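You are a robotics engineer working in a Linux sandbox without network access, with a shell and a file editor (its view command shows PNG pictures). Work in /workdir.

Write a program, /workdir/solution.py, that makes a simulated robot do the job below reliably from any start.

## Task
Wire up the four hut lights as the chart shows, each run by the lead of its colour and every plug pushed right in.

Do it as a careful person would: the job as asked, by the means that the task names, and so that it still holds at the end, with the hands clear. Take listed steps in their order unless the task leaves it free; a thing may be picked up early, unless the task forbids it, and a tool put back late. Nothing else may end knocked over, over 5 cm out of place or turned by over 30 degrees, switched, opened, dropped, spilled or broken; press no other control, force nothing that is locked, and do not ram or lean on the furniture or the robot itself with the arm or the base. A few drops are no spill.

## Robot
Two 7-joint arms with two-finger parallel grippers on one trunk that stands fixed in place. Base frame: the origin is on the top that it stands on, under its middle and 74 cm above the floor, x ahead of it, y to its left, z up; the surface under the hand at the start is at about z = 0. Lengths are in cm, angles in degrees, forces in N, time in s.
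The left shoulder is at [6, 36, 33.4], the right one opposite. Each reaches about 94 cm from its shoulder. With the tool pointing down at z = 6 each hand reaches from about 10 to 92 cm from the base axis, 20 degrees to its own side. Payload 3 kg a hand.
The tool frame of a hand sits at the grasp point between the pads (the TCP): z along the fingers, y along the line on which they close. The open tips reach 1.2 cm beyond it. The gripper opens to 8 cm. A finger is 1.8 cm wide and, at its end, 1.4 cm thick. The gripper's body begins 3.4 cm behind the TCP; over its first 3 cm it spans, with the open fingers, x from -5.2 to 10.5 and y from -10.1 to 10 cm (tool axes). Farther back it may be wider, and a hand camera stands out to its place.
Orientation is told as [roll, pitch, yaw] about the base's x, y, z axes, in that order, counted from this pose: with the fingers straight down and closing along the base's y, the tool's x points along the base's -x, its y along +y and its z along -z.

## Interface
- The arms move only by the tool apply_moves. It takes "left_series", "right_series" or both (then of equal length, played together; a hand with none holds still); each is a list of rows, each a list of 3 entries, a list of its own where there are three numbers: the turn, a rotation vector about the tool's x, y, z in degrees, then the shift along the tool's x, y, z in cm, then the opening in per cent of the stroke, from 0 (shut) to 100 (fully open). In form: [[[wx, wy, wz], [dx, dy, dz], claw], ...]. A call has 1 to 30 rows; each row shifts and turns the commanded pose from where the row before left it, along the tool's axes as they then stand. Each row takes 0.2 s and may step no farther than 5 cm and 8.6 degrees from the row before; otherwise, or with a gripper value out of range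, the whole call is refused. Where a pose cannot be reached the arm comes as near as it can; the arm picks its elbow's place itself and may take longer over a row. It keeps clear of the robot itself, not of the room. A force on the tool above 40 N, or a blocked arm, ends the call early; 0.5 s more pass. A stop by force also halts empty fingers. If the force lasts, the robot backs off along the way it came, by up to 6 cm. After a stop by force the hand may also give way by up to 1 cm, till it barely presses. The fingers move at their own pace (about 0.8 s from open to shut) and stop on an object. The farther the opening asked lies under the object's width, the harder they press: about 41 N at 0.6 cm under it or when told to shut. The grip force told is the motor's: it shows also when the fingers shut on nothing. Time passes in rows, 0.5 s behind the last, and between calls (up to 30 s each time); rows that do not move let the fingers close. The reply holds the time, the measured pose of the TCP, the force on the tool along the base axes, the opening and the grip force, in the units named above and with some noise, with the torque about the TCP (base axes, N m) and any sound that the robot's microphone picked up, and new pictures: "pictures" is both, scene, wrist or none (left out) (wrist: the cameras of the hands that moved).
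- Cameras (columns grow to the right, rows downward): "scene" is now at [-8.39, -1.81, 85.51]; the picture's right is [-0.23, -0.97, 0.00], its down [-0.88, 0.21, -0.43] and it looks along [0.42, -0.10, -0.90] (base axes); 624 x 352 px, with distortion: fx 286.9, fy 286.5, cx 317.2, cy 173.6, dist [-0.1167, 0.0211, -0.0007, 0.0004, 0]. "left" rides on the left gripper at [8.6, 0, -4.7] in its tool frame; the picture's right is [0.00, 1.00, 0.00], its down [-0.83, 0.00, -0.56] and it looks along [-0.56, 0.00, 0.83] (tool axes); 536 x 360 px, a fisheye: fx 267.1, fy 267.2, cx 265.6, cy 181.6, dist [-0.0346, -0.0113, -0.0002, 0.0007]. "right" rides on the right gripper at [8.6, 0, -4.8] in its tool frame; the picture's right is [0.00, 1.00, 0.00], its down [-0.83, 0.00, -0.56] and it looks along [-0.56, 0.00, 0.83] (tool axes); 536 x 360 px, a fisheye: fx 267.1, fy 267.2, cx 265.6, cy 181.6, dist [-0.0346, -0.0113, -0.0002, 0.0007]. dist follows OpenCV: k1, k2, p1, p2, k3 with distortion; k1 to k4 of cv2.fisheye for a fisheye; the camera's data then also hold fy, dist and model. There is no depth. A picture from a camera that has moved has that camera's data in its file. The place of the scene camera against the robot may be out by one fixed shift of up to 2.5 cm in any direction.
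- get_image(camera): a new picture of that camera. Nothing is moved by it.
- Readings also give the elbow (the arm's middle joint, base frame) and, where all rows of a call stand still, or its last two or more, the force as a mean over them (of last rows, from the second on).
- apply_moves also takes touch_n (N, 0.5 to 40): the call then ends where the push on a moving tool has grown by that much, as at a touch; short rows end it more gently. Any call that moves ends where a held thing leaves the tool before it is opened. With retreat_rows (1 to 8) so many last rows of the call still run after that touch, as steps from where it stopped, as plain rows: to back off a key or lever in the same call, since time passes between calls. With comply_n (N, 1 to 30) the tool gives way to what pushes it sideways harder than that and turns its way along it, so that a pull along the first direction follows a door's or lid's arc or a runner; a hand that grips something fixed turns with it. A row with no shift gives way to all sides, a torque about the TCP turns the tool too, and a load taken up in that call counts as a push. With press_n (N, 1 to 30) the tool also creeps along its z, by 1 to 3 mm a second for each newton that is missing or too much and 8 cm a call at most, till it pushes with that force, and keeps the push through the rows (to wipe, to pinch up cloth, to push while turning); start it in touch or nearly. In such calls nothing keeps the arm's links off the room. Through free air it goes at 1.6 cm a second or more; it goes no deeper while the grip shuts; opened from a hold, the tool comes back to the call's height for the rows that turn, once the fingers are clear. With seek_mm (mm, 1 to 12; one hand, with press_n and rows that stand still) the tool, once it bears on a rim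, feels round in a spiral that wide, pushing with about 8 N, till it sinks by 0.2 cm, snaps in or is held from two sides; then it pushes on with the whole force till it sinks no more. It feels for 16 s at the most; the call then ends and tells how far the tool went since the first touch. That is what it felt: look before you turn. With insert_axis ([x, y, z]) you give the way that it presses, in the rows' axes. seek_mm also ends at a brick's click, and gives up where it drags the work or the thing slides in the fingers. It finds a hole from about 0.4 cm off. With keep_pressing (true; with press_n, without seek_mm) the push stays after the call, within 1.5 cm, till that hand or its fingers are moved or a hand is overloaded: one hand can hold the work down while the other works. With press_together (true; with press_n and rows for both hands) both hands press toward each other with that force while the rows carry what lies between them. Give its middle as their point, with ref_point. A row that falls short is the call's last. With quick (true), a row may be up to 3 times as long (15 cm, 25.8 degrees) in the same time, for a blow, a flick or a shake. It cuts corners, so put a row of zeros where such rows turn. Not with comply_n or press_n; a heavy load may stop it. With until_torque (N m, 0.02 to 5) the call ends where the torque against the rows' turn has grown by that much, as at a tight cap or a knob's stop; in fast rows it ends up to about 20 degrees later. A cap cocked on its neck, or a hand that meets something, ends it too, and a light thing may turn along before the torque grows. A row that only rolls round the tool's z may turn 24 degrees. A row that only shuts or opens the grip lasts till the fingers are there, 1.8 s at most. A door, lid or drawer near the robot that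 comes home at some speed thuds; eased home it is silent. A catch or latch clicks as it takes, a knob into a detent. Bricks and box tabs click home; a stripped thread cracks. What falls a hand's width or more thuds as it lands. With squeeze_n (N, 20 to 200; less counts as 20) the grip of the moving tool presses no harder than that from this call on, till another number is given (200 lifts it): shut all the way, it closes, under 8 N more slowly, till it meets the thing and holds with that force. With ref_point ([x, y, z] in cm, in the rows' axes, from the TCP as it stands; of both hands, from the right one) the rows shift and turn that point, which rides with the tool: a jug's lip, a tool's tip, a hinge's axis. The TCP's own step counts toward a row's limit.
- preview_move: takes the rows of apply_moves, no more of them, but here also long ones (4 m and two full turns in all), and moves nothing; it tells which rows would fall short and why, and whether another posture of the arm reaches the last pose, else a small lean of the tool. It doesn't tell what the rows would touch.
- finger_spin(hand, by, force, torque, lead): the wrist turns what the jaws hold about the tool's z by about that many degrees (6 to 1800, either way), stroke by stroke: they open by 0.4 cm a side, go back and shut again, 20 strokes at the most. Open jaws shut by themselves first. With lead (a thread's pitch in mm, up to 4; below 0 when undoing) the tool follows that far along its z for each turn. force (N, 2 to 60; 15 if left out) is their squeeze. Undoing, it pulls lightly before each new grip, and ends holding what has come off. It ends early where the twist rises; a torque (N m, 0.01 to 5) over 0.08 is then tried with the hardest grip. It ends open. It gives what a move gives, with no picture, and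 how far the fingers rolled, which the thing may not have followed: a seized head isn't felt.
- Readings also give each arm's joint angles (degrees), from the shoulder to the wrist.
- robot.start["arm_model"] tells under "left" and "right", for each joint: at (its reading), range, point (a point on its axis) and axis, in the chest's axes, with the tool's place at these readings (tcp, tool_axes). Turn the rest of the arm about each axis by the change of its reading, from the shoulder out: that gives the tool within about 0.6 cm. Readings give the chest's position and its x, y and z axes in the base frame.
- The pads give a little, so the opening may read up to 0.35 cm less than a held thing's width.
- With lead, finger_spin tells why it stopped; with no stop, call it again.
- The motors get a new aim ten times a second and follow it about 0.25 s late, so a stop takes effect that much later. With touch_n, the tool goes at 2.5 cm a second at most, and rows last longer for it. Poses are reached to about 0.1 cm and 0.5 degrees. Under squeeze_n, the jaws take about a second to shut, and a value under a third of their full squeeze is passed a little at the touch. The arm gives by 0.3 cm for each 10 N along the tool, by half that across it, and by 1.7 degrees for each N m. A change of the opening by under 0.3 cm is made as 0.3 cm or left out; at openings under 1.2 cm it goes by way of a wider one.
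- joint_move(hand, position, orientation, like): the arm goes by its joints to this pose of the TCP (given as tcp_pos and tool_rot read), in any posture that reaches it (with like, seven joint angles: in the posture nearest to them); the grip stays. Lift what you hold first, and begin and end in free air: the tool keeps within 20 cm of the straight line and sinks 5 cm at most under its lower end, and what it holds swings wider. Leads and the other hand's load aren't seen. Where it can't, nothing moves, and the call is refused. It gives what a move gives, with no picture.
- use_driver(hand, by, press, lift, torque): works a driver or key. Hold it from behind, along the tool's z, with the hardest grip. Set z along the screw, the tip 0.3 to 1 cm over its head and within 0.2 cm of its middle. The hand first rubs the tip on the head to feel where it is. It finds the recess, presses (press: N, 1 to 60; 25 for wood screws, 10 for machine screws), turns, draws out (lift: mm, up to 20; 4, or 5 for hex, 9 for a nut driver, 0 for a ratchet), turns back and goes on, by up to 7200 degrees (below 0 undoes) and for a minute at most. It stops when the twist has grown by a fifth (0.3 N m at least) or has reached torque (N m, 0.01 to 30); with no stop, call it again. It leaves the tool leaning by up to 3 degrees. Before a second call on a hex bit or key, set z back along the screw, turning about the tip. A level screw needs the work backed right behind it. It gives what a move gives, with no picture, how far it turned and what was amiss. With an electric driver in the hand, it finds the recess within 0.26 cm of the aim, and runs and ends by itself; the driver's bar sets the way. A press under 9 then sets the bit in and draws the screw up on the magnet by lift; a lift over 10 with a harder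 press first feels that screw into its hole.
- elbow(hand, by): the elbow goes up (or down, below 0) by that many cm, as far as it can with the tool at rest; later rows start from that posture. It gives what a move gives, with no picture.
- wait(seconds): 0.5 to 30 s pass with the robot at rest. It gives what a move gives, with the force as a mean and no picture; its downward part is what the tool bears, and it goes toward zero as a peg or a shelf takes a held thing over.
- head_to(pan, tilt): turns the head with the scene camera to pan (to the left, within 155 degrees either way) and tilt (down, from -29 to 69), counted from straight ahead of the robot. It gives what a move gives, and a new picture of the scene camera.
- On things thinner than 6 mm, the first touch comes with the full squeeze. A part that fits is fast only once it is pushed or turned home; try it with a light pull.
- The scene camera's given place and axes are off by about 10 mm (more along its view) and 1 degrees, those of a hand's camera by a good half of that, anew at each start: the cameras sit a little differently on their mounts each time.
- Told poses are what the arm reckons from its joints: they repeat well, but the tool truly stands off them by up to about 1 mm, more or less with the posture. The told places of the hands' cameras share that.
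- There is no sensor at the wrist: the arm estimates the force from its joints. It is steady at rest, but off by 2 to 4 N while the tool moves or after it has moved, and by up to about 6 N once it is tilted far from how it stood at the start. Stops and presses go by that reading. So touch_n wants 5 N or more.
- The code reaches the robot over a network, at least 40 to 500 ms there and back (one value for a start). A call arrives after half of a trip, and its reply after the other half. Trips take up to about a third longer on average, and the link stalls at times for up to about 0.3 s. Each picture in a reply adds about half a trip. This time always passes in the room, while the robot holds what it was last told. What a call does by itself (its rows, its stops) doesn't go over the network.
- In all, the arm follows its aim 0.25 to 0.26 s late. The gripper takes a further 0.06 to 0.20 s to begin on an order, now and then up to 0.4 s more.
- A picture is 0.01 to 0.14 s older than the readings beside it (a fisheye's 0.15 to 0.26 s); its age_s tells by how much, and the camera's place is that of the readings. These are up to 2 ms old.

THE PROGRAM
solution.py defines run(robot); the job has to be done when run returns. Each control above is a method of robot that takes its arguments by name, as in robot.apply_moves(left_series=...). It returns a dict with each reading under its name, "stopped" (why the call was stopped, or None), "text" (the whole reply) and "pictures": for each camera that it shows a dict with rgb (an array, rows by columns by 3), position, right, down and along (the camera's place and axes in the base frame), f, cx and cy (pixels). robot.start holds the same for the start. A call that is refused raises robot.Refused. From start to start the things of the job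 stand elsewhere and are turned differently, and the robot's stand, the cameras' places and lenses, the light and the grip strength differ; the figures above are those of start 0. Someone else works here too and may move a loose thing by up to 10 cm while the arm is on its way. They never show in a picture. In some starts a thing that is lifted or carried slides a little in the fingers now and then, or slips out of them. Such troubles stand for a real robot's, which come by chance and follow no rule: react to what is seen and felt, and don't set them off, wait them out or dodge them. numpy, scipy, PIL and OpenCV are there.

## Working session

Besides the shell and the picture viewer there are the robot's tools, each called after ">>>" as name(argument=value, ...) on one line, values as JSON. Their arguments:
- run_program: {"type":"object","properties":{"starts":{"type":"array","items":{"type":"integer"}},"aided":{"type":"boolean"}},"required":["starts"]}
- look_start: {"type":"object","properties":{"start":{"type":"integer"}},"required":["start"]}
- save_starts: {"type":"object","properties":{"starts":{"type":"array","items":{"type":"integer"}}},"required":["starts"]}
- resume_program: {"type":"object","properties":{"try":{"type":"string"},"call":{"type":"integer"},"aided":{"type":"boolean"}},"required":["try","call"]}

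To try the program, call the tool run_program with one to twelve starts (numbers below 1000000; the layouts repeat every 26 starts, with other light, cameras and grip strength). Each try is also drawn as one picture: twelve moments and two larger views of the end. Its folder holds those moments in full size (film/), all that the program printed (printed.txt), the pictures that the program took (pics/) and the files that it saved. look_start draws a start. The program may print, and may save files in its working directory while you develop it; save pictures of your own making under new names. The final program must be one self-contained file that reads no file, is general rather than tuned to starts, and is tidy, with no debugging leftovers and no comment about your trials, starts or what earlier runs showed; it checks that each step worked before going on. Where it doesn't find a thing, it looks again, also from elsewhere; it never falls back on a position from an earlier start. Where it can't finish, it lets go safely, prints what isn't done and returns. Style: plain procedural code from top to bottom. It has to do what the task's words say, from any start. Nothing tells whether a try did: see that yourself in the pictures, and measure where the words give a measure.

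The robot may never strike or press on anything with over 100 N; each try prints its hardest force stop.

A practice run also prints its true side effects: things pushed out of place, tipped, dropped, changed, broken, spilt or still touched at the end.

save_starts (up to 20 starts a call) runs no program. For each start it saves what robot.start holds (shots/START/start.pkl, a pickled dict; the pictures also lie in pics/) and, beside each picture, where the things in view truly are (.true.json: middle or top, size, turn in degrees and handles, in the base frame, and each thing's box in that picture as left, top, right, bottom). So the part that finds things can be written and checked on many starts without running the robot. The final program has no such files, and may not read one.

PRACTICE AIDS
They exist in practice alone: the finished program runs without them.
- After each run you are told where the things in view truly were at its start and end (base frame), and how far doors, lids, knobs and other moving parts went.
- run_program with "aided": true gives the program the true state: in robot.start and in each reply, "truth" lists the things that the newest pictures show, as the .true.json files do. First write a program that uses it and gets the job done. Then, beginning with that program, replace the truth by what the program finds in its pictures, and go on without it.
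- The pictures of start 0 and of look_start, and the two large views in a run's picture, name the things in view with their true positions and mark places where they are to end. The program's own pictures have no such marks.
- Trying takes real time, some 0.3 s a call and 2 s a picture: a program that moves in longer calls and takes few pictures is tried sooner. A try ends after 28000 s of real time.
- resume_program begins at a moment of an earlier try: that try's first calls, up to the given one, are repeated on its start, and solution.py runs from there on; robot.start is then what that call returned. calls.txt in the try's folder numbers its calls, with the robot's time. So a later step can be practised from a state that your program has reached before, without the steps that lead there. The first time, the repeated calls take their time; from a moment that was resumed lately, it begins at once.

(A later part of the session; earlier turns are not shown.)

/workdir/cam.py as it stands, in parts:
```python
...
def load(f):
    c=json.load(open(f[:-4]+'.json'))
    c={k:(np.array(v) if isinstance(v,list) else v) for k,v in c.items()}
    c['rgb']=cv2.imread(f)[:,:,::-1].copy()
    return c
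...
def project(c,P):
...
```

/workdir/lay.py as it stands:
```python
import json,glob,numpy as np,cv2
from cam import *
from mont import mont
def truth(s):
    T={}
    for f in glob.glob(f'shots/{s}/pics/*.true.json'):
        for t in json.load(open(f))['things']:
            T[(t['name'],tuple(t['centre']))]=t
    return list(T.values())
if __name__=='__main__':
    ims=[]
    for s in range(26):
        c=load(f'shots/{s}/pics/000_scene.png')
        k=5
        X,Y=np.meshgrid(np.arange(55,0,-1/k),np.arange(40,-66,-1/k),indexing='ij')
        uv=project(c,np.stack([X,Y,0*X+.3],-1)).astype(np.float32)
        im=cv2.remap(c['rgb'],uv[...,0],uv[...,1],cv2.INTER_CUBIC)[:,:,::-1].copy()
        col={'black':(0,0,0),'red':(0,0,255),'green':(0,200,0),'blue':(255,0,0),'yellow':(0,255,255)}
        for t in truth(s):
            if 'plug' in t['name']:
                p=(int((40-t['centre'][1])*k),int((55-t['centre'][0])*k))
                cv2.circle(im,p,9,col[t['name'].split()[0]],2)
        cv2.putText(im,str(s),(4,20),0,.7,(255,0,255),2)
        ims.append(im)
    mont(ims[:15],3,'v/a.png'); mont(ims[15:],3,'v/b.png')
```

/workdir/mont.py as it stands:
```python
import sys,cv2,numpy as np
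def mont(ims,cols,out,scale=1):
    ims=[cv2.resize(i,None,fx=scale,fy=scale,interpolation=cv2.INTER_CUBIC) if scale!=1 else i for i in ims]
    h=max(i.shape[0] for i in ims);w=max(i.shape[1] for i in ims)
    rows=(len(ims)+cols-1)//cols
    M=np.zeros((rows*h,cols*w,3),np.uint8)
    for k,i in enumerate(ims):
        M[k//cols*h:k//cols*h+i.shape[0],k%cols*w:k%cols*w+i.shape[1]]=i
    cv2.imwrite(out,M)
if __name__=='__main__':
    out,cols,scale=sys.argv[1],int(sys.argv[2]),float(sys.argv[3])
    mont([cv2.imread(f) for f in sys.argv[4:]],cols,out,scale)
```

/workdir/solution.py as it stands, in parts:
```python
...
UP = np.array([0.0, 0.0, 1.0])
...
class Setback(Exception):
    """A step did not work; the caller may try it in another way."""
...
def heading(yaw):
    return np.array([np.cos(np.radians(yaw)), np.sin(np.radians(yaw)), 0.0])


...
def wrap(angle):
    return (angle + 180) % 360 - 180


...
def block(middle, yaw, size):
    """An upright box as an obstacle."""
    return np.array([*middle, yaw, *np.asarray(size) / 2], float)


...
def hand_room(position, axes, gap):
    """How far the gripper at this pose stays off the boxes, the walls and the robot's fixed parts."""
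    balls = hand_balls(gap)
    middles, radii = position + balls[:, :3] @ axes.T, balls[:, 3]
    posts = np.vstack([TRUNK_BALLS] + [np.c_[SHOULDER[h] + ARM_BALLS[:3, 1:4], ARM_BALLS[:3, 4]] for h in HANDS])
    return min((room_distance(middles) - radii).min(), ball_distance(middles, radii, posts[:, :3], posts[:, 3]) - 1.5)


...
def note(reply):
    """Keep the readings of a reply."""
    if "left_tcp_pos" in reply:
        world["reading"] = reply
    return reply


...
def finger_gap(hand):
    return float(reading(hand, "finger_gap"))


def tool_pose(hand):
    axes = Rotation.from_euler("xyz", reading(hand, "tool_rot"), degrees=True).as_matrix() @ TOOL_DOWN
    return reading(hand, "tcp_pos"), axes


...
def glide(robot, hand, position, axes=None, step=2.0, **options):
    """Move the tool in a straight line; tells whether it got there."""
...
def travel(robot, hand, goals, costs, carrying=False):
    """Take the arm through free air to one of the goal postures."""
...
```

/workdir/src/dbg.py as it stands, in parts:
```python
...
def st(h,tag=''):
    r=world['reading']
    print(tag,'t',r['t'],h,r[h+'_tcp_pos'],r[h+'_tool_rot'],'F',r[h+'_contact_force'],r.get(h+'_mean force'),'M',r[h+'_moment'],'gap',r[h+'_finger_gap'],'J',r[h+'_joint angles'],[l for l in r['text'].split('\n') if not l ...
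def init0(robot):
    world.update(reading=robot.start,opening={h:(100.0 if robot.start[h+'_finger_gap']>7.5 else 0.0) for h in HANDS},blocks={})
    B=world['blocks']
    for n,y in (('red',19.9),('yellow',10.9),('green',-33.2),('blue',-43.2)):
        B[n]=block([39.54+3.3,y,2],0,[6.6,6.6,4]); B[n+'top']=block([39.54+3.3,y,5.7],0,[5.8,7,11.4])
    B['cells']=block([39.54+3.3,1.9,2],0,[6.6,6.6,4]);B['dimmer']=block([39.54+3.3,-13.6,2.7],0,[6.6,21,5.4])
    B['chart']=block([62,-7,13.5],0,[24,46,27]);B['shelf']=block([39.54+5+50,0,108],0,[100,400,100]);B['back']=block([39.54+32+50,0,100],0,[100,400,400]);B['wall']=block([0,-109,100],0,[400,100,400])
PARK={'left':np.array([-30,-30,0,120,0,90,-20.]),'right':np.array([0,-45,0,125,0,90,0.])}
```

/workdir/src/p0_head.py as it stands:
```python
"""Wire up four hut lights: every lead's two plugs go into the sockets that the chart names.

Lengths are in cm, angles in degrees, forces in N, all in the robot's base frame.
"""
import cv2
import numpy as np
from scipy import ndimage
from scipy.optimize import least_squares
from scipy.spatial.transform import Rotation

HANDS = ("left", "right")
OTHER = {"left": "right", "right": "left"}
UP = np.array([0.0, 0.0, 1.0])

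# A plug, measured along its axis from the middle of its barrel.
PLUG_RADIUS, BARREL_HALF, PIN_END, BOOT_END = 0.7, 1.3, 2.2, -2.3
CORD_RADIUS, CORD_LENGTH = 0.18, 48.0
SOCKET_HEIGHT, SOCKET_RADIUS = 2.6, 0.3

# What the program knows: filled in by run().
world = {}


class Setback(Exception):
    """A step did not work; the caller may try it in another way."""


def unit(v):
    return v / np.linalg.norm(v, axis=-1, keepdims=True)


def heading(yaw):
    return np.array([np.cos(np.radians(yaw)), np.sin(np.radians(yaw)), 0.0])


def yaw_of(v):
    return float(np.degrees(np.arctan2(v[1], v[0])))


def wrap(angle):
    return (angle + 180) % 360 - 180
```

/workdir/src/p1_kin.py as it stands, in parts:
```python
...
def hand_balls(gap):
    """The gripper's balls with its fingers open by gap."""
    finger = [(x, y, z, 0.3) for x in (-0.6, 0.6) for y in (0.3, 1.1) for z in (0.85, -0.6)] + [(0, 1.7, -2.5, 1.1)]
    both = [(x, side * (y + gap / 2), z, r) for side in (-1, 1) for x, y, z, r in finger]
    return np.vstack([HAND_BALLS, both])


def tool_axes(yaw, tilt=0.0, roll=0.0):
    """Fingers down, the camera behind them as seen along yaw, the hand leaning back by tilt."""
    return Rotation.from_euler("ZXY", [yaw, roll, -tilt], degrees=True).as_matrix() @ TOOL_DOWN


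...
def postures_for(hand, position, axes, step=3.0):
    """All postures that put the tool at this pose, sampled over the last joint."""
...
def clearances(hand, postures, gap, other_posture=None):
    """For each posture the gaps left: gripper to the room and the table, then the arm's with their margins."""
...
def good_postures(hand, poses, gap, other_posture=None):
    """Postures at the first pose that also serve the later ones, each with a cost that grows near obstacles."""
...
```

```bash
cd /workdir && cat > feas2.py <<'EOF'
import time,sys
exec(open('src/p0_head.py').read()+open('src/p1_kin.py').read()+open('src/p2_move.py').read()+open('src/dbg.py').read())
class R_: start=pickle.load(open('shots/0/start.pkl','rb'))
def setup(face,dy):
    init0(R_)
    for k,b in world['blocks'].items():
        b[0]+=face-39.54; b[1]+=dy
for face,dy in ((35,-5),(35,0),(35,4),(38,-5),(38,0),(38,4),(41,-5),(41,0),(41,4)):
  setup(face,dy)
  print('face',face,'dy',dy)
  for h in HANDS:
    o=PARK[OTHER[h]]
    out=[]
    for y in (20,11,2,-5.6,-13.6,-21.6,-33.2,-43.2):
        s=''
        for roll in (-30,-20,-10,0,10,20,30):
            R=tool_axes(0,30,roll);P=np.array([face-2,y+dy,2.6])+R@[0,0,0]+Rotation.from_euler('x',roll,degrees=True).apply([0,0,.8])
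            if clearances(h,PARK[h],2,o) is None: pass
            low=(P+hand_balls(2)[:,:3]@R.T)[:,2]-hand_balls(2)[:,3]
            if low.min()<.5: s+='#';continue
            q,c=good_postures(h,[(P+[-4,0,3],R),(P,R)],2.4,o)
            s+='.' if not len(q) else 'O' if c.min()<.5 else 'o'
        out.append(s)
    print('  ',h[0],' '.join(out))
setup(39.5,0)
R=tool_axes(0,30);P=np.array([37.5-2,-33,6.4])
q=postures_for('right',P,R);print(np.c_[q,clearances('right',q,2,PARK['left'])].round(0)[::3])
EOF
python feas2.py
```

```text
face 35 dy -5
   l .oOOoOO oOOooOO OOOoOOO OOooOOO OO.oo.. O.o.... ....... .......
   r ..oooOO OOOoOOO OOooOOo OooOOo. ooOOo.. oooo... ....... ...ooo.
face 35 dy 0
   l ..oOOoO .oOOooO oOOooOO OOOoOOO OOooOOo OOoo... o...... .......
   r ...o.OO oOOooOO OOooOOO OOooOOo OooOOo. ooOo... o...... .......
face 35 dy 4
   l ...oOoo .oOOoOO oOOooOO OOO.OOO OO.oOOO OO.ooo. O...... .......
   r ....o.O ..oooOO OOOoOOO OOooOOo OOoOOOo OoOOO.. oo..... .......
face 38 dy -5
   l ooOOOOO oOOOoOO OOOoOOO OOoOOOO OOoOOOO O.ooooo .ooo... .......
   r oOOOoOO OOOoOOO OOoOOOO OOoOOOo OoOOOoo oOOo... o...oo. ..oooo.
face 38 dy 0
   l oooOOOO oOOOOOO OOOoOOO OOOoOOO OOoOOOO OooOOOo o.oooo. .oo....
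   r o.ooooO OOOooOO OOOoOOO OOoOOOo OoOOOo. ooOOo.o oo..... o...oo.
face 38 dy 4
   l o..OOoo ooOOOOO oOOOoOO OOOoOOO OOooOOO OOoOOOO O.ooooo .ooo...
   r o..oooO oOOOoOO OOOoOOO OOOOOOO OOOOOOo OoOOOo. oOoo... o....o.
face 41 dy -5
   l OOOOOOO OOOOOOO OOOOOOO OOOOOOO OOoOOOO OoOOOOO .oOO... .......
   r OOOOoOO OOOOOOO OOOOOOO OOoOOOo OoOOOoo OOOOooo OoooOOo oooOOo.
face 41 dy 0
   l ooOOOOO oOOOOOO OOOOOOO OOOOOOO OOoOOOO OooOOOO .oOOOO. oo.....
   r OOOOooO OOOOOOO OOOOOOO OOOOOOo OOOOOOo oOOOOoo OOoooOo oooooo.
face 41 dy 4
   l OooOOOO oOOOOOO oOOOOOO OOOOOOO OOOOOOO OOoOOOO OoOOOOO ooOO...
   r OOOOooO OOOOoOO OOOOOOO OOOoOOO OOOOOO. OOOOOoo oOOooOo Oooooo.
[[ -73.   12.   69.  165. -160.   21. -209.    2.    5.    3.   21.    0.   52.   -1.]
 [ -61.    8.   60.  164. -164.   19. -200.    2.    5.    5.   21.    1.   49.   -0.]
 [  99.   25.  -71.  165.  161.   20. -125.    2.    5.    7.   11.    0.   28.    1.]
 [ 103.   29.  -71.  166.  157.   22. -116.    2.    5.    7.    8.    0.   26.    2.]
 [ 107.   34.  -71.  167.  153.   24. -107.    2.    5.    7.    5.    0.   25.    2.]
 [ 111.   39.  -70.  168.  150.   27.  -98.    2.    5.    7.    2.    1.   24.    2.]
 [ 115.   45.  -69.  169.  147.   31.  -89.    2.    5.    7.   -1.    1.   23.    1.]
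 [ 119.   52.  -68.  170.  145.   35.  -80.    2.    5.    7.   -4.    1.   23.    1.]
 [ 123.   59.  -66.  171.  144.   40.  -71.    2.    5.    7.   -4.    1.   23.    0.]
 [ 128.   67.  -63.  173.  144.   45.  -62.    2.    5.    7.   -3.    1.   23.   -0.]
 [-112.   62.   67.  174. -144.   51.   82.    2.    5.  -17.   21.   -0.   52.   -1.]
 [-107.   54.   70.  173. -144.   45.   91.    2.    5.  -16.   21.    1.   52.   -0.]
 [-103.   46.   73.  171. -144.   39.  100.    2.    5.  -14.   21.    1.   52.    0.]
 [ -99.   38.   74.  170. -146.   35.  109.    2.    5.  -11.   21.    1.   52.    1.]
 [ -94.   31.   75.  169. -148.   31.  118.    2.    5.   -8.   21.    1.   52.   -0.]
 [ 114.   -9. -116.  165. -162.   20. -203.    2.    5.    4.   21.    1.   50.    0.]
 [ -82.  -23.  109.  165.  162.   20. -128.    2.    5.    7.   12.    0.   29.    0.]
 [ -78.  -28.  109.  165.  158.   21. -119.    2.    5.    7.    9.    0.   27.    2.]
 [ -74.  -32.  109.  166.  154.   24. -110.    2.    5.    7.    6.    0.   25.    2.]
 [ -70.  -38.  109.  167.  151.   26. -101.    2.    5.    7.    3.    1.   24.    2.]
 [ -67.  -43.  110.  168.  148.   30.  -92.    2.    5.    7.   -0.    1.   23.    2.]
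 [ -62.  -50.  112.  170.  146.   34.  -83.    2.    5.    7.   -3.    1.   24.    1.]
 [ -58.  -57.  114.  171.  144.   38.  -74.    2.    5.    7.   -4.    1.   23.    1.]
 [ -53.  -64.  116.  172.  144.   44.  -65.    2.    5.    7.   -3.    1.   22.    0.]
 [ -48.  -72.  120.  174.  144.   49.  -56.    2.    5.    7.   -4.    2.   24.   -0.]
 [  71.  -57. -111.  173. -144.   47.   88.    2.    5.  -16.   21.    1.   52.   -0.]
 [  76.  -48. -108.  172. -144.   41.   97.    2.    5.  -15.   21.    1.   52.    0.]
 [  80.  -40. -106.  170. -145.   36.  106.    2.    5.  -12.   21.    1.   52.    1.]
 [  84.  -33. -105.  169. -147.   32.  115.    2.    5.   -9.   21.    1.   52.    1.]]
```

```bash
cd /workdir && cat > feas3.py <<'EOF'
import time,sys
exec(open('src/p0_head.py').read()+open('src/p1_kin.py').read()+open('src/p2_move.py').read()+open('src/dbg.py').read())
class R_: start=pickle.load(open('shots/0/start.pkl','rb'))
def setup(face,dy):
    init0(R_)
    for k,b in world['blocks'].items():
        b[0]+=face-39.54; b[1]+=dy
for face,dy in ((35.5,0),(35.5,-4),(35.5,4),(39,0),(39,-5)):
  setup(face,dy)
  for y in (-33.2,-43.2):
   for h in HANDS:
    o=PARK[OTHER[h]]
    for tilt in (22,26,30):
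      best=None
      for roll in range(-35,36,5):
        R=tool_axes(0,tilt,roll);P=np.array([face-2-1.2,y+dy,2.6])+Rotation.from_euler('x',roll,degrees=True).apply([0,0,.8])
        q=postures_for(h,P,R,1.5)
        if not len(q): continue
        c=clearances(h,q,2,o)
        m=np.minimum(c[:,2:].min(1),(c[:,1]-.5)*5)
        i=m.argmax()
        if best is None or m[i]>best[0]: best=(m[i],roll,q[i],c[i])
      if best and best[0]>-3: print(face,y+dy,h,tilt,'m %.1f roll %d'%best[:2],best[2].round(),best[3].round(1))
EOF
python feas3.py
```

```text
35.5 -33.2 left 22 m 4.2 roll -5 [ 71.  54.  -0.  85. -35.  35. 100.] [ 0.4  1.9  4.2  6.1 39.3  4.4  7. ]
35.5 -33.2 left 26 m 3.6 roll -10 [ 77.  53.  -8.  89. -37.  27. 108.] [ 0.8  1.7  4.7  4.2 38.8  3.6  4. ]
35.5 -33.2 left 30 m 2.2 roll -10 [ 81.  53. -12.  89. -40.  27. 112.] [ 1.3  1.7  5.3  2.7 39.   2.2  2.2]
35.5 -33.2 right 22 m 4.0 roll -15 [  69.   19.  -51.  161. -148.   12. -194.] [ 0.4  1.6  4.  19.4  5.5 33.9  4.5]
35.5 -33.2 right 26 m 4.3 roll -20 [ -95.  -27.  121.  162. -146.   12. -186.] [ 0.8  1.4  4.5 13.1  5.  28.4  4.4]
35.5 -33.2 right 30 m 4.0 roll -20 [ -88.  -31.  120.  162. -152.   14. -174.] [ 1.3  1.4  5.2  9.7  4.  26.1  4. ]
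35.5 -43.2 left 22 m 3.7 roll -10 [ 68.  75.  14.  46. -42.  49.  97.] [ 0.4  1.7  3.7  4.6 41.8  4.   8.2]
35.5 -43.2 left 26 m 2.5 roll -10 [ 71.  75.   9.  47. -42.  48. 100.] [ 0.8  1.7  4.3  3.6 41.8  2.5  7. ]
35.5 -43.2 left 30 m 1.6 roll -5 [ 70.  86.  25.  28. -60.  63.  97.] [ 1.3  1.9  5.2  1.6 41.2  1.6  4.6]
35.5 -43.2 right 22 m 3.6 roll 5 [   7.   11.  -17.  164.  143.   19. -150.] [ 0.4  1.9  3.8 20.   5.9 46.9  3.6]
35.5 -43.2 right 26 m 2.8 roll 5 [  10.   10.  -22.  165.  146.   24. -155.] [ 0.8  1.9  3.  19.9  4.4 46.8  2.8]
35.5 -43.2 right 30 m 2.1 roll 5 [  10.   10.  -24.  167.  149.   29. -160.] [ 1.3  1.9  2.1 19.9  3.6 47.2  2.1]
35.5 -37.2 left 22 m 4.0 roll -10 [ 64.  60.  11.  75. -47.  37. 106.] [ 0.4  1.7  4.1  8.1 40.8  4.   4.6]
35.5 -37.2 left 26 m 3.0 roll 10 [ 70.  73.  13.  47. -43.  69.  91.] [ 0.8  1.7  4.3  3.5 41.8  3.   9.8]
35.5 -37.2 left 30 m 1.6 roll 10 [ 63.  76.  31.  48. -66.  75.  97.] [ 1.3  1.7  5.   6.  42.3  1.6  8.2]
35.5 -37.2 right 22 m 3.9 roll -20 [  68.   22.  -55.  162. -150.   13. -197.] [ 0.4  1.4  3.9 19.6  4.7 33.7  4.1]
35.5 -37.2 right 26 m 3.5 roll -25 [  84.   32.  -60.  162. -150.   13. -185.] [ 0.8  1.2  4.5 12.8  4.3 27.6  4.1]
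35.5 -37.2 right 30 m 3.5 roll -25 [  88.   33.  -60.  164. -152.   17. -179.] [ 1.3  1.2  5.2 10.8  3.5 26.3  3.5]
35.5 -47.2 left 22 m 3.2 roll -25 [ 67.  82.  17.  40. -49.  36. 104.] [ 0.4  1.2  3.2  4.3 41.8  3.8  5.2]
35.5 -47.2 left 26 m 2.4 roll -25 [ 73.  81.   1.  41. -37.  33. 106.] [ 0.8  1.2  3.8  2.4 41.5  2.4  4.6]
35.5 -47.2 left 30 m 1.0 roll -25 [ 70.  82.  11.  38. -54.  38. 114.] [ 1.3  1.2  4.7  2.8 41.8  1.   1.6]
35.5 -47.2 right 22 m 3.9 roll 5 [  -6.   11.  -13.  162.  133.   19. -149.] [ 0.4  1.9  3.9 20.3  8.1 49.2  4.2]
35.5 -47.2 right 26 m 3.6 roll 0 [   8.   12.  -26.  163.  147.   23. -162.] [ 0.8  2.1  3.6 19.9  5.1 48.   3.7]
35.5 -47.2 right 30 m 2.9 roll 0 [   9.   11.  -29.  165.  148.   28. -166.] [ 1.3  2.1  3.1 19.9  4.1 48.   2.9]
35.5 -29.200000000000003 left 22 m 4.2 roll -5 [ 73.  48.  -4.  96. -35.  29. 102.] [ 0.4  1.9  4.2  6.1 37.6  5.4  6.4]
35.5 -29.200000000000003 left 26 m 4.3 roll -5 [ 77.  48.  -8.  96. -38.  29. 106.] [ 0.8  1.9  4.8  4.6 37.8  4.3  4.6]
35.5 -29.200000000000003 left 30 m 2.8 roll -5 [ 81.  49. -12.  96. -41.  29. 110.] [ 1.3  1.9  5.4  3.1 37.9  3.2  2.8]
35.5 -29.200000000000003 right 22 m 4.2 roll -5 [  30.   11.  -16.  162. -151.   15. -196.] [ 0.4  1.9  4.2 20.2  6.9 40.5  4.3]
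35.5 -29.200000000000003 right 26 m 4.6 roll -15 [  88.   26.  -57.  159. -148.    9. -179.] [ 0.8  1.5  4.6 11.9  5.9 28.   5.2]
35.5 -29.200000000000003 right 30 m 4.7 roll -15 [  94.   28.  -59.  161. -151.   13. -172.] [ 1.3  1.5  5.3  9.3  4.9 26.5  4.7]
35.5 -39.2 left 22 m 4.1 roll 0 [ 68.  70.  12.  54. -39.  56.  94.] [ 0.4  2.1  4.1  5.  41.7  4.1  9.4]
35.5 -39.2 left 26 m 3.0 roll 5 [ 70.  75.  14.  44. -44.  66.  92.] [ 0.8  1.9  3.9  3.5 41.8  3.   8.9]
35.5 -39.2 left 30 m 1.6 roll 5 [ 67.  76.  21.  45. -56.  68.  97.] [ 1.3  1.9  4.   4.1 42.1  1.6  8.2]
35.5 -39.2 right 22 m 3.4 roll 5 [  17.   10.  -18.  164.  153.   18. -152.] [ 0.4  1.9  3.6 19.9  4.6 44.5  3.4]
35.5 -39.2 right 26 m 3.5 roll -25 [-103.  -29.  121.  163. -153.   17. -188.] [ 0.8  1.2  4.  15.7  3.6 29.7  3.6]
35.5 -39.2 right 30 m 2.9 roll -25 [  81.   30.  -59.  165. -154.   21. -184.] [ 1.3  1.2  4.8 14.3  2.9 28.7  2.9]
39 -33.2 left 22 m 4.2 roll -5 [ 65.  56.   4.  81. -39.  37.  98.] [ 0.4  1.9  4.2  8.4 39.9  7.8  7.6]
39 -33.2 left 26 m 4.8 roll -5 [ 68.  56.   1.  81. -42.  36. 103.] [ 0.8  1.9  4.8  7.3 40.   6.3  5.8]
39 -33.2 left 30 m 4.6 roll -5 [ 75.  56.  -7.  82. -39.  34. 104.] [ 1.3  1.9  5.4  4.6 39.8  4.8  5.2]
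39 -33.2 right 22 m 4.2 roll -5 [  86.   32.  -53.  159.  151.   15. -112.] [ 0.4  1.9  4.2 10.7  4.8 26.4  4.6]
39 -33.2 right 26 m 4.6 roll -15 [  61.   19.  -46.  158. -149.   15. -196.] [ 0.8  1.5  4.6 20.5  7.6 35.   4.8]
39 -33.2 right 30 m 4.7 roll -15 [  62.   18.  -45.  161. -150.   20. -194.] [ 1.3  1.5  5.3 20.5  6.8 35.3  4.7]
39 -43.2 left 22 m 3.7 roll -10 [ 64.  83.  23.  34. -49.  54.  92.] [ 0.4  1.7  3.7  5.1 41.5  7.5  5.9]
39 -43.2 left 26 m 4.3 roll -10 [ 64.  82.  23.  36. -56.  54.  97.] [ 0.8  1.7  4.3  5.1 41.7  5.9  6.1]
39 -43.2 left 30 m 4.5 roll -10 [ 63.  83.  28.  36. -66.  56. 102.] [ 1.3  1.7  5.   5.2 41.9  4.5  5.9]
39 -43.2 right 22 m 4.1 roll 0 [  56.   24.  -53.  161.  139.   24. -130.] [ 0.4  2.1  4.1 20.5  5.2 36.7  4.6]
39 -43.2 right 26 m 4.7 roll 0 [  39.   17.  -42.  161.  150.   23. -149.] [ 0.8  2.1  4.8 20.5  5.  41.7  4.7]
39 -43.2 right 30 m 3.9 roll 5 [  30.   14.  -38.  163.  146.   29. -149.] [ 1.3  1.9  4.  20.1  5.  44.   3.9]
39 -38.2 left 22 m 4.2 roll -5 [-131.  -74. -140.   60.  -71.   58.  103.] [ 0.4  1.9  4.2 13.5 42.4  7.3  5.8]
39 -38.2 left 26 m 4.8 roll -5 [ 60.  68.  20.  61. -56.  50. 103.] [ 0.8  1.9  4.8  9.2 42.   5.7  5.8]
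39 -38.2 left 30 m 4.6 roll 5 [ 67.  74.  14.  46. -50.  64.  94.] [ 1.3  1.9  5.2  4.9 42.   4.6  9.3]
39 -38.2 right 22 m 4.1 roll -10 [ -90.  -43.  122.  161.  144.   22. -102.] [ 0.4  1.7  4.1  7.1  4.2 24.   4.4]
39 -38.2 right 26 m 4.3 roll 10 [  -6.   11.    2.  161.  149.   21. -150.] [ 0.8  1.7  4.3 20.4  7.7 47.2  4.7]
39 -38.2 right 30 m 4.5 roll 15 [ -57.   17.   43.  161.  151.   22. -164.] [ 1.3  1.5  4.9 20.5  6.9 54.4  4.5]
39 -48.2 left 22 m -2.5 roll -35 [ 76.  88. -15.  33.  -4.  21.  91.] [ 0.4  0.   2.1  2.5 40.3  7.6  3.7]
39 -48.2 right 22 m 4.1 roll 0 [  51.   27.  -57.  160.  130.   29. -128.] [ 0.4  2.1  4.1 20.5  7.  38.8  4.8]
39 -48.2 right 26 m 4.8 roll 0 [  23.   17.  -37.  159.  141.   23. -150.] [ 0.8  2.1  4.8 20.   7.3 46.   5.5]
39 -48.2 right 30 m 4.8 roll 0 [  20.   16.  -36.  160.  144.   28. -156.] [ 1.3  2.1  4.8 19.9  6.5 46.7  4.8]
```

```bash
cd /workdir && cat > huts.py <<'EOF'
from cam import *
from lay import truth
np.set_printoptions(precision=1,suppress=True,linewidth=200)
def hue_sat(rgb,white):
    n=rgb.astype(np.float32)/white
    hsv=cv2.cvtColor(n,cv2.COLOR_RGB2HSV)
    return hsv
for s in range(26):
    c=load(f'shots/{s}/pics/000_scene.png')
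    X,Y=np.meshgrid(np.arange(20,65,.4),np.arange(-70,50,.4),indexing='ij')
    uv=project(c,np.stack([X,Y,0*X+7],-1)).astype(np.float32)
    im=cv2.remap(c['rgb'],uv[...,0],uv[...,1],cv2.INTER_LINEAR)
    white=np.median(im.reshape(-1,3),0).astype(np.float32)
    hsv=hue_sat(im,white)
    out=[]
    for n,h in (('red',0),('yellow',48),('green',145),('blue',215)):
        m=(abs((hsv[...,0]-h+180)%360-180)<25)&(hsv[...,1]>.4)&(hsv[...,2]>.1)
        d=cv2.GaussianBlur(m.astype(np.float32),(0,0),2.5/.4)
        i=np.unravel_index(d.argmax(),d.shape)
        out.append([X[i],Y[i],d.max()*10])
    ch=[t for t in truth(s) if 'chart' in t['name']][0]
    out=np.array(out)
    print(s,white,out.ravel(),np.diff(out[:,1]),ch['centre'],ch['yaw'])
EOF
python huts.py
```

```text
0 [201. 172. 133.] [ 44.8  20.4   6.9  44.4  10.8   7.2  44.4 -34.4   5.7  44.  -44.4   6.4] [ -9.6 -45.2 -10. ] [60.2, -7.2, 13.3] -85.0
1 [212. 180. 145.] [ 47.6  22.    6.9  47.6  12.8   7.3  47.6 -33.6   6.3  47.6 -44.    6.7] [ -9.2 -46.4 -10.4] [60.1, -9.2, 13.3] -84.0
2 [178. 155. 123.] [ 42.8  20.8   6.7  42.8  12.    6.9  43.2 -32.8   5.9  43.2 -42.8   6.4] [ -8.8 -44.8 -10. ] [59.6, -21.2, 13.3] -90.0
3 [199.5 173.  138. ] [ 47.2  20.    7.1  47.2  10.8   7.3  47.2 -36.    6.3  47.2 -46.4   6.8] [ -9.2 -46.8 -10.4] [59.1, -5.9, 13.3] -88.0
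4 [198. 166. 128.] [ 46.4  22.    7.   46.   12.8   7.1  46.8 -33.2   5.9  46.8 -43.6   6.4] [ -9.2 -46.  -10.4] [58.6, -20.3, 13.3] -91.0
5 [187. 163. 126.] [ 46.   19.6   6.8  46.   10.8   7.   46.8 -35.6   6.1  47.2 -46.    6.6] [ -8.8 -46.4 -10.4] [59.9, -19.0, 13.3] -92.0
6 [178. 158. 126.] [ 45.6  20.8   6.8  45.2  11.6   7.1  45.2 -34.    6.1  44.8 -44.    6.4] [ -9.2 -45.6 -10. ] [61.1, -11.7, 13.3] -92.0
7 [198. 163. 125.] [ 47.2  22.8   7.1  47.2  13.2   7.4  47.2 -33.2   5.9  46.8 -43.6   6.6] [ -9.6 -46.4 -10.4] [61.0, -11.6, 13.3] -86.0
8 [230. 198. 155.] [ 46.   27.6   6.8  45.6  18.    7.2  45.2 -28.4   6.1  44.8 -38.8   6.6] [ -9.6 -46.4 -10.4] [60.8, -12.0, 13.3] -88.0
9 [191. 164. 124.] [ 40.4  24.4   6.9  40.4  15.2   7.3  40.  -30.    6.   40.  -40.4   6.7] [ -9.2 -45.2 -10.4] [54.2, -6.9, 13.3] -87.0
10 [169. 146. 112.] [ 45.2  20.    7.1  44.8  10.8   7.1  44.8 -35.6   6.   44.8 -46.    6.5] [ -9.2 -46.4 -10.4] [62.6, -23.6, 13.3] -88.0
11 [215. 182. 140.] [ 44.4  20.4   7.1  44.4  11.2   7.3  44.8 -35.2   6.   44.8 -46.    6.5] [ -9.2 -46.4 -10.8] [58.3, -8.7, 13.3] -92.0
12 [193. 168. 132.] [ 46.8  19.6   6.7  46.8  10.8   6.8  46.4 -34.    5.5  46.4 -44.4   6.2] [ -8.8 -44.8 -10.4] [62.4, -21.7, 13.3] -90.0
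13 [188. 163. 125.] [ 45.2  17.2   7.   45.2   7.6   7.1  45.2 -38.    5.9  44.8 -48.4   6.4] [ -9.6 -45.6 -10.4] [58.3, -12.7, 13.3] -93.0
14 [187. 169. 135.] [ 42.4  14.8   6.7  42.8   5.6   7.   43.6 -40.4   6.1  44.  -50.8   6.6] [ -9.2 -46.  -10.4] [62.2, -15.7, 13.3] -90.0
15 [219. 169. 128.] [ 46.4  22.8   6.9  46.4  13.6   7.2  46.  -32.4   5.3  45.6 -42.8   6.2] [ -9.2 -46.  -10.4] [62.1, -13.9, 13.3] -92.0
16 [205. 177. 143.] [ 43.2  21.6   6.9  43.2  12.4   7.1  43.2 -33.6   6.1  43.2 -44.4   6.5] [ -9.2 -46.  -10.8] [62.0, -19.2, 13.3] -87.0
17 [188. 156. 119.] [ 44.8  21.6   7.   44.8  12.4   7.2  45.2 -33.6   5.9  45.2 -44.    6.5] [ -9.2 -46.  -10.4] [60.4, -7.2, 13.3] -87.0
18 [202. 173. 136.] [ 44.4  22.    7.1  44.4  12.4   7.2  45.6 -34.4   6.3  45.6 -44.4   6.8] [ -9.6 -46.8 -10. ] [60.9, -20.2, 13.3] -96.0
19 [186. 153. 115.] [ 47.2  26.8   6.9  47.2  17.6   7.2  47.6 -28.4   6.   47.2 -38.4   6.6] [ -9.2 -46.  -10. ] [60.7, -11.1, 13.3] -97.0
20 [200. 172. 135.] [ 44.   20.8   6.7  44.4  11.6   7.   44.4 -33.6   5.7  44.4 -43.6   6.3] [ -9.2 -45.2 -10. ] [62.8, -7.4, 13.3] -91.0
21 [218. 188. 145.] [ 44.8  14.4   6.6  44.8   5.2   6.9  45.2 -39.6   5.6  45.2 -50.    6.2] [ -9.2 -44.8 -10.4] [60.5, -10.1, 13.3] -89.0
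22 [217. 186. 148.] [ 46.8  19.6   7.   46.8  10.    7.3  46.8 -36.8   6.   46.8 -47.2   6.6] [ -9.6 -46.8 -10.4] [62.2, -3.7, 13.3] -91.0
23 [195. 167. 130.] [ 45.2  21.2   6.9  45.6  12.    7.2  46.  -34.    6.   46.  -44.4   6.4] [ -9.2 -46.  -10.4] [60.2, -5.7, 13.3] -86.0
24 [196. 168. 132.] [ 46.4  24.8   6.9  46.   15.2   7.1  45.2 -30.8   5.9  44.8 -40.8   6.3] [ -9.6 -46.  -10. ] [60.6, -22.9, 13.3] -86.0
25 [180. 154. 123.] [ 41.2  28.    7.1  41.2  18.8   7.4  41.2 -27.6   6.1  41.2 -37.6   6.7] [ -9.2 -46.4 -10. ] [55.2, -3.4, 13.3] -88.0
```

```bash
cd /workdir && cat > src/p3_see.py <<'EOF'


# ---------------------------------------------------------------- cameras

CAMERA_PLACE, CAMERA_SLANT = np.array([8.6, 0.0, -4.75]), 34.3
HUES = {"red": 0.0, "yellow": 48.0, "green": 140.0, "blue": 215.0}


def camera_view(picture, error=np.zeros(6)):
    """A picture with its camera shifted and turned by the error of its mount."""
    axes = np.array([picture["right"], picture["down"], picture["along"]], float)
    return dict(picture, place=picture["position"] + error[:3] @ axes,
                axes=Rotation.from_rotvec(error[3:], degrees=True).as_matrix() @ axes)


def take_view(robot, camera):
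    """A new picture; the arm rests a moment first, as a picture is older than the pose told with it."""
    note(robot.wait(seconds=0.5))
    picture = note(robot.get_image(camera=camera))["pictures"][camera]
    return camera_view(picture, world["mount"].get(camera, np.zeros(6)))


def lens(view, off_axis):
    """How far from the picture's middle, in focal lengths, a ray at this angle (radians) lands."""
    k = view["dist"]
    if view["model"] == "fisheye":
        return off_axis * np.polyval([k[3], k[2], k[1], k[0], 1], off_axis ** 2)
    slope = np.tan(np.minimum(off_axis, 1.2))
    return slope * np.polyval([k[4], k[1], k[0], 1], slope ** 2)


def to_pixels(view, points):
    local = (points - view["place"]) @ view["axes"].T
    across = np.hypot(local[..., 0], local[..., 1]) + 1e-9
    scale = lens(view, np.minimum(np.arctan2(across, local[..., 2]), 1.6)) / across
    return local[..., :2] * scale[..., None] * [view["f"], view["fy"]] + [view["cx"], view["cy"]]


def to_rays(view, pixels):
    flat = (pixels - np.array([view["cx"], view["cy"]])) / [view["f"], view["fy"]]
    radius = np.linalg.norm(flat, axis=-1, keepdims=True) + 1e-9
    angles = np.linspace(0, 1.5, 600)
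    angle = np.interp(radius, lens(view, angles), angles)
    return np.concatenate([flat / radius * np.sin(angle), np.cos(angle)], -1) @ view["axes"]


def sample(view, points, image=None, outside=0):
    """What the picture (or an image made from it) shows at a grid of points."""
    pixels = to_pixels(view, points).astype(np.float32)
    return cv2.remap(view["rgb"] if image is None else image, pixels[..., 0], pixels[..., 1], cv2.INTER_LINEAR,
                     borderValue=outside)


def level_grid(xs, ys, z):
    return np.stack(np.broadcast_arrays(xs[:, None], ys, z), -1)


def looking_pose(target, yaw, slant, distance):
    """The tool pose from which the hand's camera looks at target along yaw, slant degrees off straight down."""
    axes = tool_axes(yaw, slant - CAMERA_SLANT)
    sight = heading(yaw) * np.sin(np.radians(slant)) - UP * np.cos(np.radians(slant))
    return target - distance * sight - axes @ CAMERA_PLACE, axes


def look_at(robot, hand, target, yaw, slant, distance, leeway=1.0):
    """Take a picture of target from about this direction, wherever the arm is at ease."""
    goals, costs = [], []
    for turn, tip, farther in ((0, 0, 0), (12, 0, 0), (-12, 0, 0), (0, -12, 2), (25, -6, 2), (-25, -6, 2),
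                               (0, -20, 5), (45, -10, 3), (-45, -10, 3)):
        pose = looking_pose(target, yaw + turn * leeway, slant + tip * (slant > 15), distance + farther)
        if hand_room(*pose, finger_gap(hand)) > 3:
            postures, cost = good_postures(hand, [pose], finger_gap(hand))
            goals.append(postures)
            costs.append(cost + abs(turn) / 100 + abs(tip) / 60)
            if len(cost) and cost.min() < 0.2:
                break
    if not goals:
        raise Setback("no room to look")
    travel(robot, hand, np.vstack(goals), np.concatenate(costs))
    return take_view(robot, hand)
EOF
cat > src/p4_row.py <<'EOF'


# ---------------------------------------------------------------- the row of boxes

def find_huts(view):
    """Roughly where each hut's roof is in a picture of the scene camera; None unless all four show in a row."""
    xs, ys = np.arange(15, 70, 0.4), np.arange(-75, 55, 0.4)
    top = sample(view, level_grid(xs, ys, 9.0)).astype(np.float32)
    white = np.median(top[top.any(-1)], axis=0)
    hue, strength, bright = cv2.split(cv2.cvtColor(top / white, cv2.COLOR_RGB2HSV))
    huts = {}
    for colour, wanted in HUES.items():
        share = cv2.GaussianBlur(np.float32((abs(wrap(hue - wanted)) < 25) & (strength > 0.4) & (bright > 0.1)),
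                                 (0, 0), 6)
        if share.max() < 0.35:
            return None
        i, j = np.unravel_index(share.argmax(), share.shape)
        huts[colour] = np.array([xs[i], ys[j], 0.0])
    return huts if np.ptp([place[0] for place in huts.values()]) < 8 else None


def set_room(face, right_end, doubt):
    """The chart, the shelf above it and the walls, from the row's front and the middle of its last hut."""
    def behind(distance, low, high):
        return block([face + distance - doubt + 50, 0, (low + high) / 2], 0, [100, 400, high - low])

    world["blocks"].update(chart_foot=behind(7, -50, 10), chart_middle=behind(14, -50, 20),
                           chart_top=behind(21, -50, 27), shelf=behind(6, 59, 200), back_wall=behind(32, -50, 200),
                           side_wall=block([0, right_end - 15.5 + doubt - 50, 100], 0, [400, 100, 400]))
EOF
cat > ex.py <<'EOF'
def run(robot):
    t0=time.time()
    world.update(reading=robot.start,opening={h:100.0 for h in HANDS},blocks={},mount={})
    huts=find_huts(camera_view(robot.start['pictures']['scene']))
    P=np.array(list(huts.values()))
    face=P[:,0].mean()-3.3; yl,yr=P[:,1].max(),P[:,1].min()
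    print('rough',face,yl,yr)
    set_room(face,yr,2.0)
    world['blocks']['row']=block([face+3.3,(yl+yr)/2,6],0,[11,yl-yr+11,12])
    for h in HANDS:
        p,R=tool_pose(h)
        world['opening'][h]=30.0
        glide(robot,h,np.array([min(p[0],face+2),p[1],p[2]]),step=4)
    V=[]
    def at(s,z=3,dx=0): return np.array([face+dx,yl+s*(yr-yl),z])
    for h in HANDS:
      try:
        travel(robot,OTHER[h],PARK[OTHER[h]][None],np.zeros(1))
        sg=1 if h=='left' else -1
        def S(s): return s if h=='left' else 1-s
        for name,a in (('top',(at(S(.1),0,-13),0,0,30)),('s1',(at(S(.15)),0,40,24)),('s2',(at(S(.3)),30*sg,50,22)),('s3',(at(S(.45)),0,50,22)),('s4',(at(.5),-35*sg,40,22)),('spin1',(at(.5,5,3),-70*sg,10,22)),('spin2',(at(.5,5,3),60*sg,10,22)),('top2',(at(S(.7),0,-13),0,0,30))):
            try:
                v=look_at(robot,h,*a); V.append((h,name,v,{k:x for k,x in world['reading'].items() if k!='pictures'})); st(h,name)
            except Setback as e: print('SETBACK',h,name,e)
      except Setback as e: print('SETBACK',h,e)
    pickle.dump(V,open('views.pkl','wb'))
    print('real',time.time()-t0,time.process_time())
EOF
cat > mk.sh <<'EOF'
cat src/p[0-9]*.py src/dbg.py ${1:-ex.py} > solution.py
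EOF
sh mk.sh; cat > fake.py <<'EOF'
"""Kinematic stand-in for the robot, for dry runs of the planner."""
import pickle,numpy as np
from scipy.spatial.transform import Rotation
class Fake:
    class Refused(Exception): pass
    def __init__(s,n,G):
        s.start=pickle.load(open(f'/workdir/shots/{n}/start.pkl','rb'));s.r=dict(s.start);s.G=G;s.n=0
    def set(s,h,q):
        a,o=s.G['link_frames'](h,q);s.r=dict(s.r)
        s.r[h+'_joint angles']=list(np.round(q,1));s.r[h+'_tcp_pos']=list(o[0,6].round(2));s.r[h+'_tool_rot']=list(Rotation.from_matrix(a[0,6]@s.G['TOOL_DOWN']).as_euler('xyz',degrees=True).round(1))
    def joint_move(s,hand,position,orientation,like):
        s.r['t']+=abs(np.array(like)-s.r[hand+'_joint angles']).max()/60+.7;s.set(hand,np.array(like));s.n+=1;return s.r
    def apply_moves(s,**k):
        for h in ('left','right'):
            if h+'_series' in k:
                p,R=s.G['tool_pose'](h)
                for w,d,g in k[h+'_series']:
                    p=p+R@d;R=R@Rotation.from_rotvec(w,degrees=True).as_matrix()
                    q=s.G['postures_for'](h,p,R,.5)
                    if len(q): s.set(h,q[np.linalg.norm(q-s.r[h+'_joint angles'],axis=1).argmin()])
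                s.r[h+'_finger_gap']=g*.08
        return s.r
    def wait(s,seconds): return s.r
    def get_image(s,camera): return s.r
EOF
cat > dry.py <<'EOF'
import sys,os
from fake import Fake
G={};exec(open('solution.py').read(),G)
os.chdir('/tmp')
for n in sys.argv[1:]:
    r=Fake(int(n),G);G['run'](r);print('moves',r.n,r.r['t'])
EOF
python dry.py 0 9 21 | cut -c1-200
```

```text
rough 39.80000000000003 19.800000000001347 -43.39999999999955
top t 5.228189720483277 left [np.float64(31.23), np.float64(13.48), np.float64(21.23)] [np.float64(0.0), np.float64(34.3), np.float64(0.0)] F [0.0, 0.0, 0.0] None M [0.0, 0.0, 0.0] gap 2.4 J [np.float
s1 t 6.691413986583322 left [np.float64(33.4), np.float64(10.32), np.float64(17.51)] [np.float64(0.0), np.float64(-5.7), np.float64(0.0)] F [0.0, 0.0, 0.0] None M [0.0, 0.0, 0.0] gap 2.4 J [np.float64
s2 t 8.341413986583323 left [np.float64(32.87), np.float64(-1.41), np.float64(14.9)] [np.float64(-0.0), np.float64(-15.7), np.float64(18.0)] F [0.0, 0.0, 0.0] None M [0.0, 0.0, 0.0] gap 2.4 J [np.floa
s3 t 9.241413986583323 left [np.float64(32.51), np.float64(-8.64), np.float64(14.9)] [np.float64(0.0), np.float64(-15.7), np.float64(-0.0)] F [0.0, 0.0, 0.0] None M [0.0, 0.0, 0.0] gap 2.4 J [np.float
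s4 t 10.691413986583322 left [np.float64(35.09), np.float64(-9.8), np.float64(15.98)] [np.float64(0.0), np.float64(-5.7), np.float64(-23.0)] F [0.0, 0.0, 0.0] None M [0.0, 0.0, 0.0] gap 2.4 J [np.floa
spin1 t 12.491413986583323 left [np.float64(43.39), np.float64(-13.41), np.float64(20.77)] [np.float64(-0.0), np.float64(24.3), np.float64(-70.0)] F [0.0, 0.0, 0.0] None M [0.0, 0.0, 0.0] gap 2.4 J [n
spin2 t 14.741413986583323 left [np.float64(43.66), np.float64(-10.31), np.float64(20.77)] [np.float64(-0.0), np.float64(24.3), np.float64(60.0)] F [0.0, 0.0, 0.0] None M [0.0, 0.0, 0.0] gap 2.4 J [np
top2 t 16.035963392625593 left [np.float64(31.23), np.float64(-24.44), np.float64(21.23)] [np.float64(-0.0), np.float64(34.3), np.float64(-0.0)] F [0.0, 0.0, 0.0] None M [0.0, 0.0, 0.0] gap 2.4 J [np.
SETBACK right the left arm found no way
real 2.5231692790985107 3.345196059
moves 13 16.035963392625593
rough 35.700000000000024 23.800000000001404 -39.399999999999494
top t 3.9011895598376847 left [np.float64(27.13), np.float64(17.48), np.float64(21.23)] [np.float64(0.0), np.float64(34.3), np.float64(0.0)] F [0.0, 0.0, 0.0] None M [0.0, 0.0, 0.0] gap 2.4 J [np.floa
s1 t 5.061462756012169 left [np.float64(31.52), np.float64(14.32), np.float64(20.29)] [np.float64(0.0), np.float64(6.3), np.float64(-0.0)] F [0.0, 0.0, 0.0] None M [0.0, 0.0, 0.0] gap 2.4 J [np.float6
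s2 t 6.961462756012169 left [np.float64(28.77), np.float64(2.59), np.float64(14.9)] [np.float64(-0.0), np.float64(-15.7), np.float64(18.0)] F [0.0, 0.0, 0.0] None M [0.0, 0.0, 0.0] gap 2.4 J [np.float
s3 t 7.906904405011049 left [np.float64(28.41), np.float64(-4.64), np.float64(14.9)] [np.float64(0.0), np.float64(-15.7), np.float64(0.0)] F [0.0, 0.0, 0.0] None M [0.0, 0.0, 0.0] gap 2.4 J [np.float6
s4 t 9.356904405011049 left [np.float64(30.99), np.float64(-5.8), np.float64(15.98)] [np.float64(-0.0), np.float64(-5.7), np.float64(-23.0)] F [0.0, 0.0, 0.0] None M [0.0, 0.0, 0.0] gap 2.4 J [np.floa
spin1 t 12.92440275665807 left [np.float64(39.29), np.float64(-9.41), np.float64(20.77)] [np.float64(0.0), np.float64(24.3), np.float64(-70.0)] F [0.0, 0.0, 0.0] None M [0.0, 0.0, 0.0] gap 2.4 J [np.f
spin2 t 16.051548423832973 left [np.float64(39.56), np.float64(-6.31), np.float64(20.77)] [np.float64(-0.0), np.float64(24.3), np.float64(60.0)] F [0.0, 0.0, 0.0] None M [0.0, 0.0, 0.0] gap 2.4 J [np.
top2 t 17.303920178966624 left [np.float64(27.13), np.float64(-20.44), np.float64(21.23)] [np.float64(-0.0), np.float64(34.3), np.float64(-0.0)] F [0.0, 0.0, 0.0] None M [0.0, 0.0, 0.0] gap 2.4 J [np.
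top t 28.80354687908585 right [np.float64(27.13), np.float64(-33.08), np.float64(21.23)] [np.float64(0.0), np.float64(34.3), np.float64(0.0)] F [0.0, 0.0, 0.0] None M [0.0, 0.0, 0.0] gap 2.4 J [np.flo
s1 t 29.731104791433637 right [np.float64(32.94), np.float64(-29.92), np.float64(23.52)] [np.float64(0.0), np.float64(14.3), np.float64(0.0)] F [0.0, 0.0, 0.0] None M [0.0, 0.0, 0.0] gap 2.4 J [np.flo
s2 t 31.012889067673857 right [np.float64(31.13), np.float64(-17.8), np.float64(21.0)] [np.float64(-0.0), np.float64(4.3), np.float64(-30.0)] F [0.0, 0.0, 0.0] None M [0.0, 0.0, 0.0] gap 2.4 J [np.flo
s3 t 32.29655075091506 right [np.float64(28.41), np.float64(-10.96), np.float64(14.9)] [np.float64(-0.0), np.float64(-15.7), np.float64(0.0)] F [0.0, 0.0, 0.0] None M [0.0, 0.0, 0.0] gap 2.4 J [np.flo
s4 t 33.49655075091506 right [np.float64(30.99), np.float64(-9.8), np.float64(15.98)] [np.float64(0.0), np.float64(-5.7), np.float64(23.0)] F [0.0, 0.0, 0.0] None M [0.0, 0.0, 0.0] gap 2.4 J [np.float
spin1 t 34.970650075347045 right [np.float64(39.29), np.float64(-6.19), np.float64(20.77)] [np.float64(0.0), np.float64(24.3), np.float64(70.0)] F [0.0, 0.0, 0.0] None M [0.0, 0.0, 0.0] gap 2.4 J [np.
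spin2 t 37.07065007534705 right [np.float64(39.56), np.float64(-9.29), np.float64(20.77)] [np.float64(-0.0), np.float64(24.3), np.float64(-60.0)] F [0.0, 0.0, 0.0] None M [0.0, 0.0, 0.0] gap 2.4 J [np
top2 t 38.34760071141369 right [np.float64(27.13), np.float64(4.84), np.float64(21.23)] [np.float64(0.0), np.float64(34.3), np.float64(0.0)] F [0.0, 0.0, 0.0] None M [0.0, 0.0, 0.0] gap 2.4 J [np.floa
real 3.7917864322662354 6.95874362
moves 29 38.34760071141369
rough 40.300000000000026 14.200000000001268 -48.99999999999963
top t 5.418597834691588 left [np.float64(31.73), np.float64(7.88), np.float64(21.23)] [np.float64(0.0), np.float64(34.3), np.float64(0.0)] F [0.0, 0.0, 0.0] None M [0.0, 0.0, 0.0] gap 2.4 J [np.float6
s1 t 6.854637648115128 left [np.float64(33.9), np.float64(4.72), np.float64(17.51)] [np.float64(-0.0), np.float64(-5.7), np.float64(-0.0)] F [0.0, 0.0, 0.0] None M [0.0, 0.0, 0.0] gap 2.4 J [np.float6
s2 t 8.661534309797208 left [np.float64(33.37), np.float64(-7.01), np.float64(14.9)] [np.float64(-0.0), np.float64(-15.7), np.float64(18.0)] F [0.0, 0.0, 0.0] None M [0.0, 0.0, 0.0] gap 2.4 J [np.floa
s3 t 9.664139411914018 left [np.float64(33.01), np.float64(-14.24), np.float64(14.9)] [np.float64(-0.0), np.float64(-15.7), np.float64(0.0)] F [0.0, 0.0, 0.0] None M [0.0, 0.0, 0.0] gap 2.4 J [np.floa
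s4 t 11.064139411914018 left [np.float64(35.59), np.float64(-15.4), np.float64(15.98)] [np.float64(0.0), np.float64(-5.7), np.float64(-23.0)] F [0.0, 0.0, 0.0] None M [0.0, 0.0, 0.0] gap 2.4 J [np.flo
spin1 t 12.735493448763474 left [np.float64(43.89), np.float64(-19.01), np.float64(20.77)] [np.float64(0.0), np.float64(24.3), np.float64(-70.0)] F [0.0, 0.0, 0.0] None M [0.0, 0.0, 0.0] gap 2.4 J [np
spin2 t 15.085493448763474 left [np.float64(44.16), np.float64(-15.91), np.float64(20.77)] [np.float64(-0.0), np.float64(24.3), np.float64(60.0)] F [0.0, 0.0, 0.0] None M [0.0, 0.0, 0.0] gap 2.4 J [np
top2 t 16.537456351068794 left [np.float64(31.73), np.float64(-30.04), np.float64(21.23)] [np.float64(-0.0), np.float64(34.3), np.float64(-0.0)] F [0.0, 0.0, 0.0] None M [0.0, 0.0, 0.0] gap 2.4 J [np.
SETBACK right the left arm found no way
real 2.5174520015716553 9.392047736
moves 13 16.537456351068794
```

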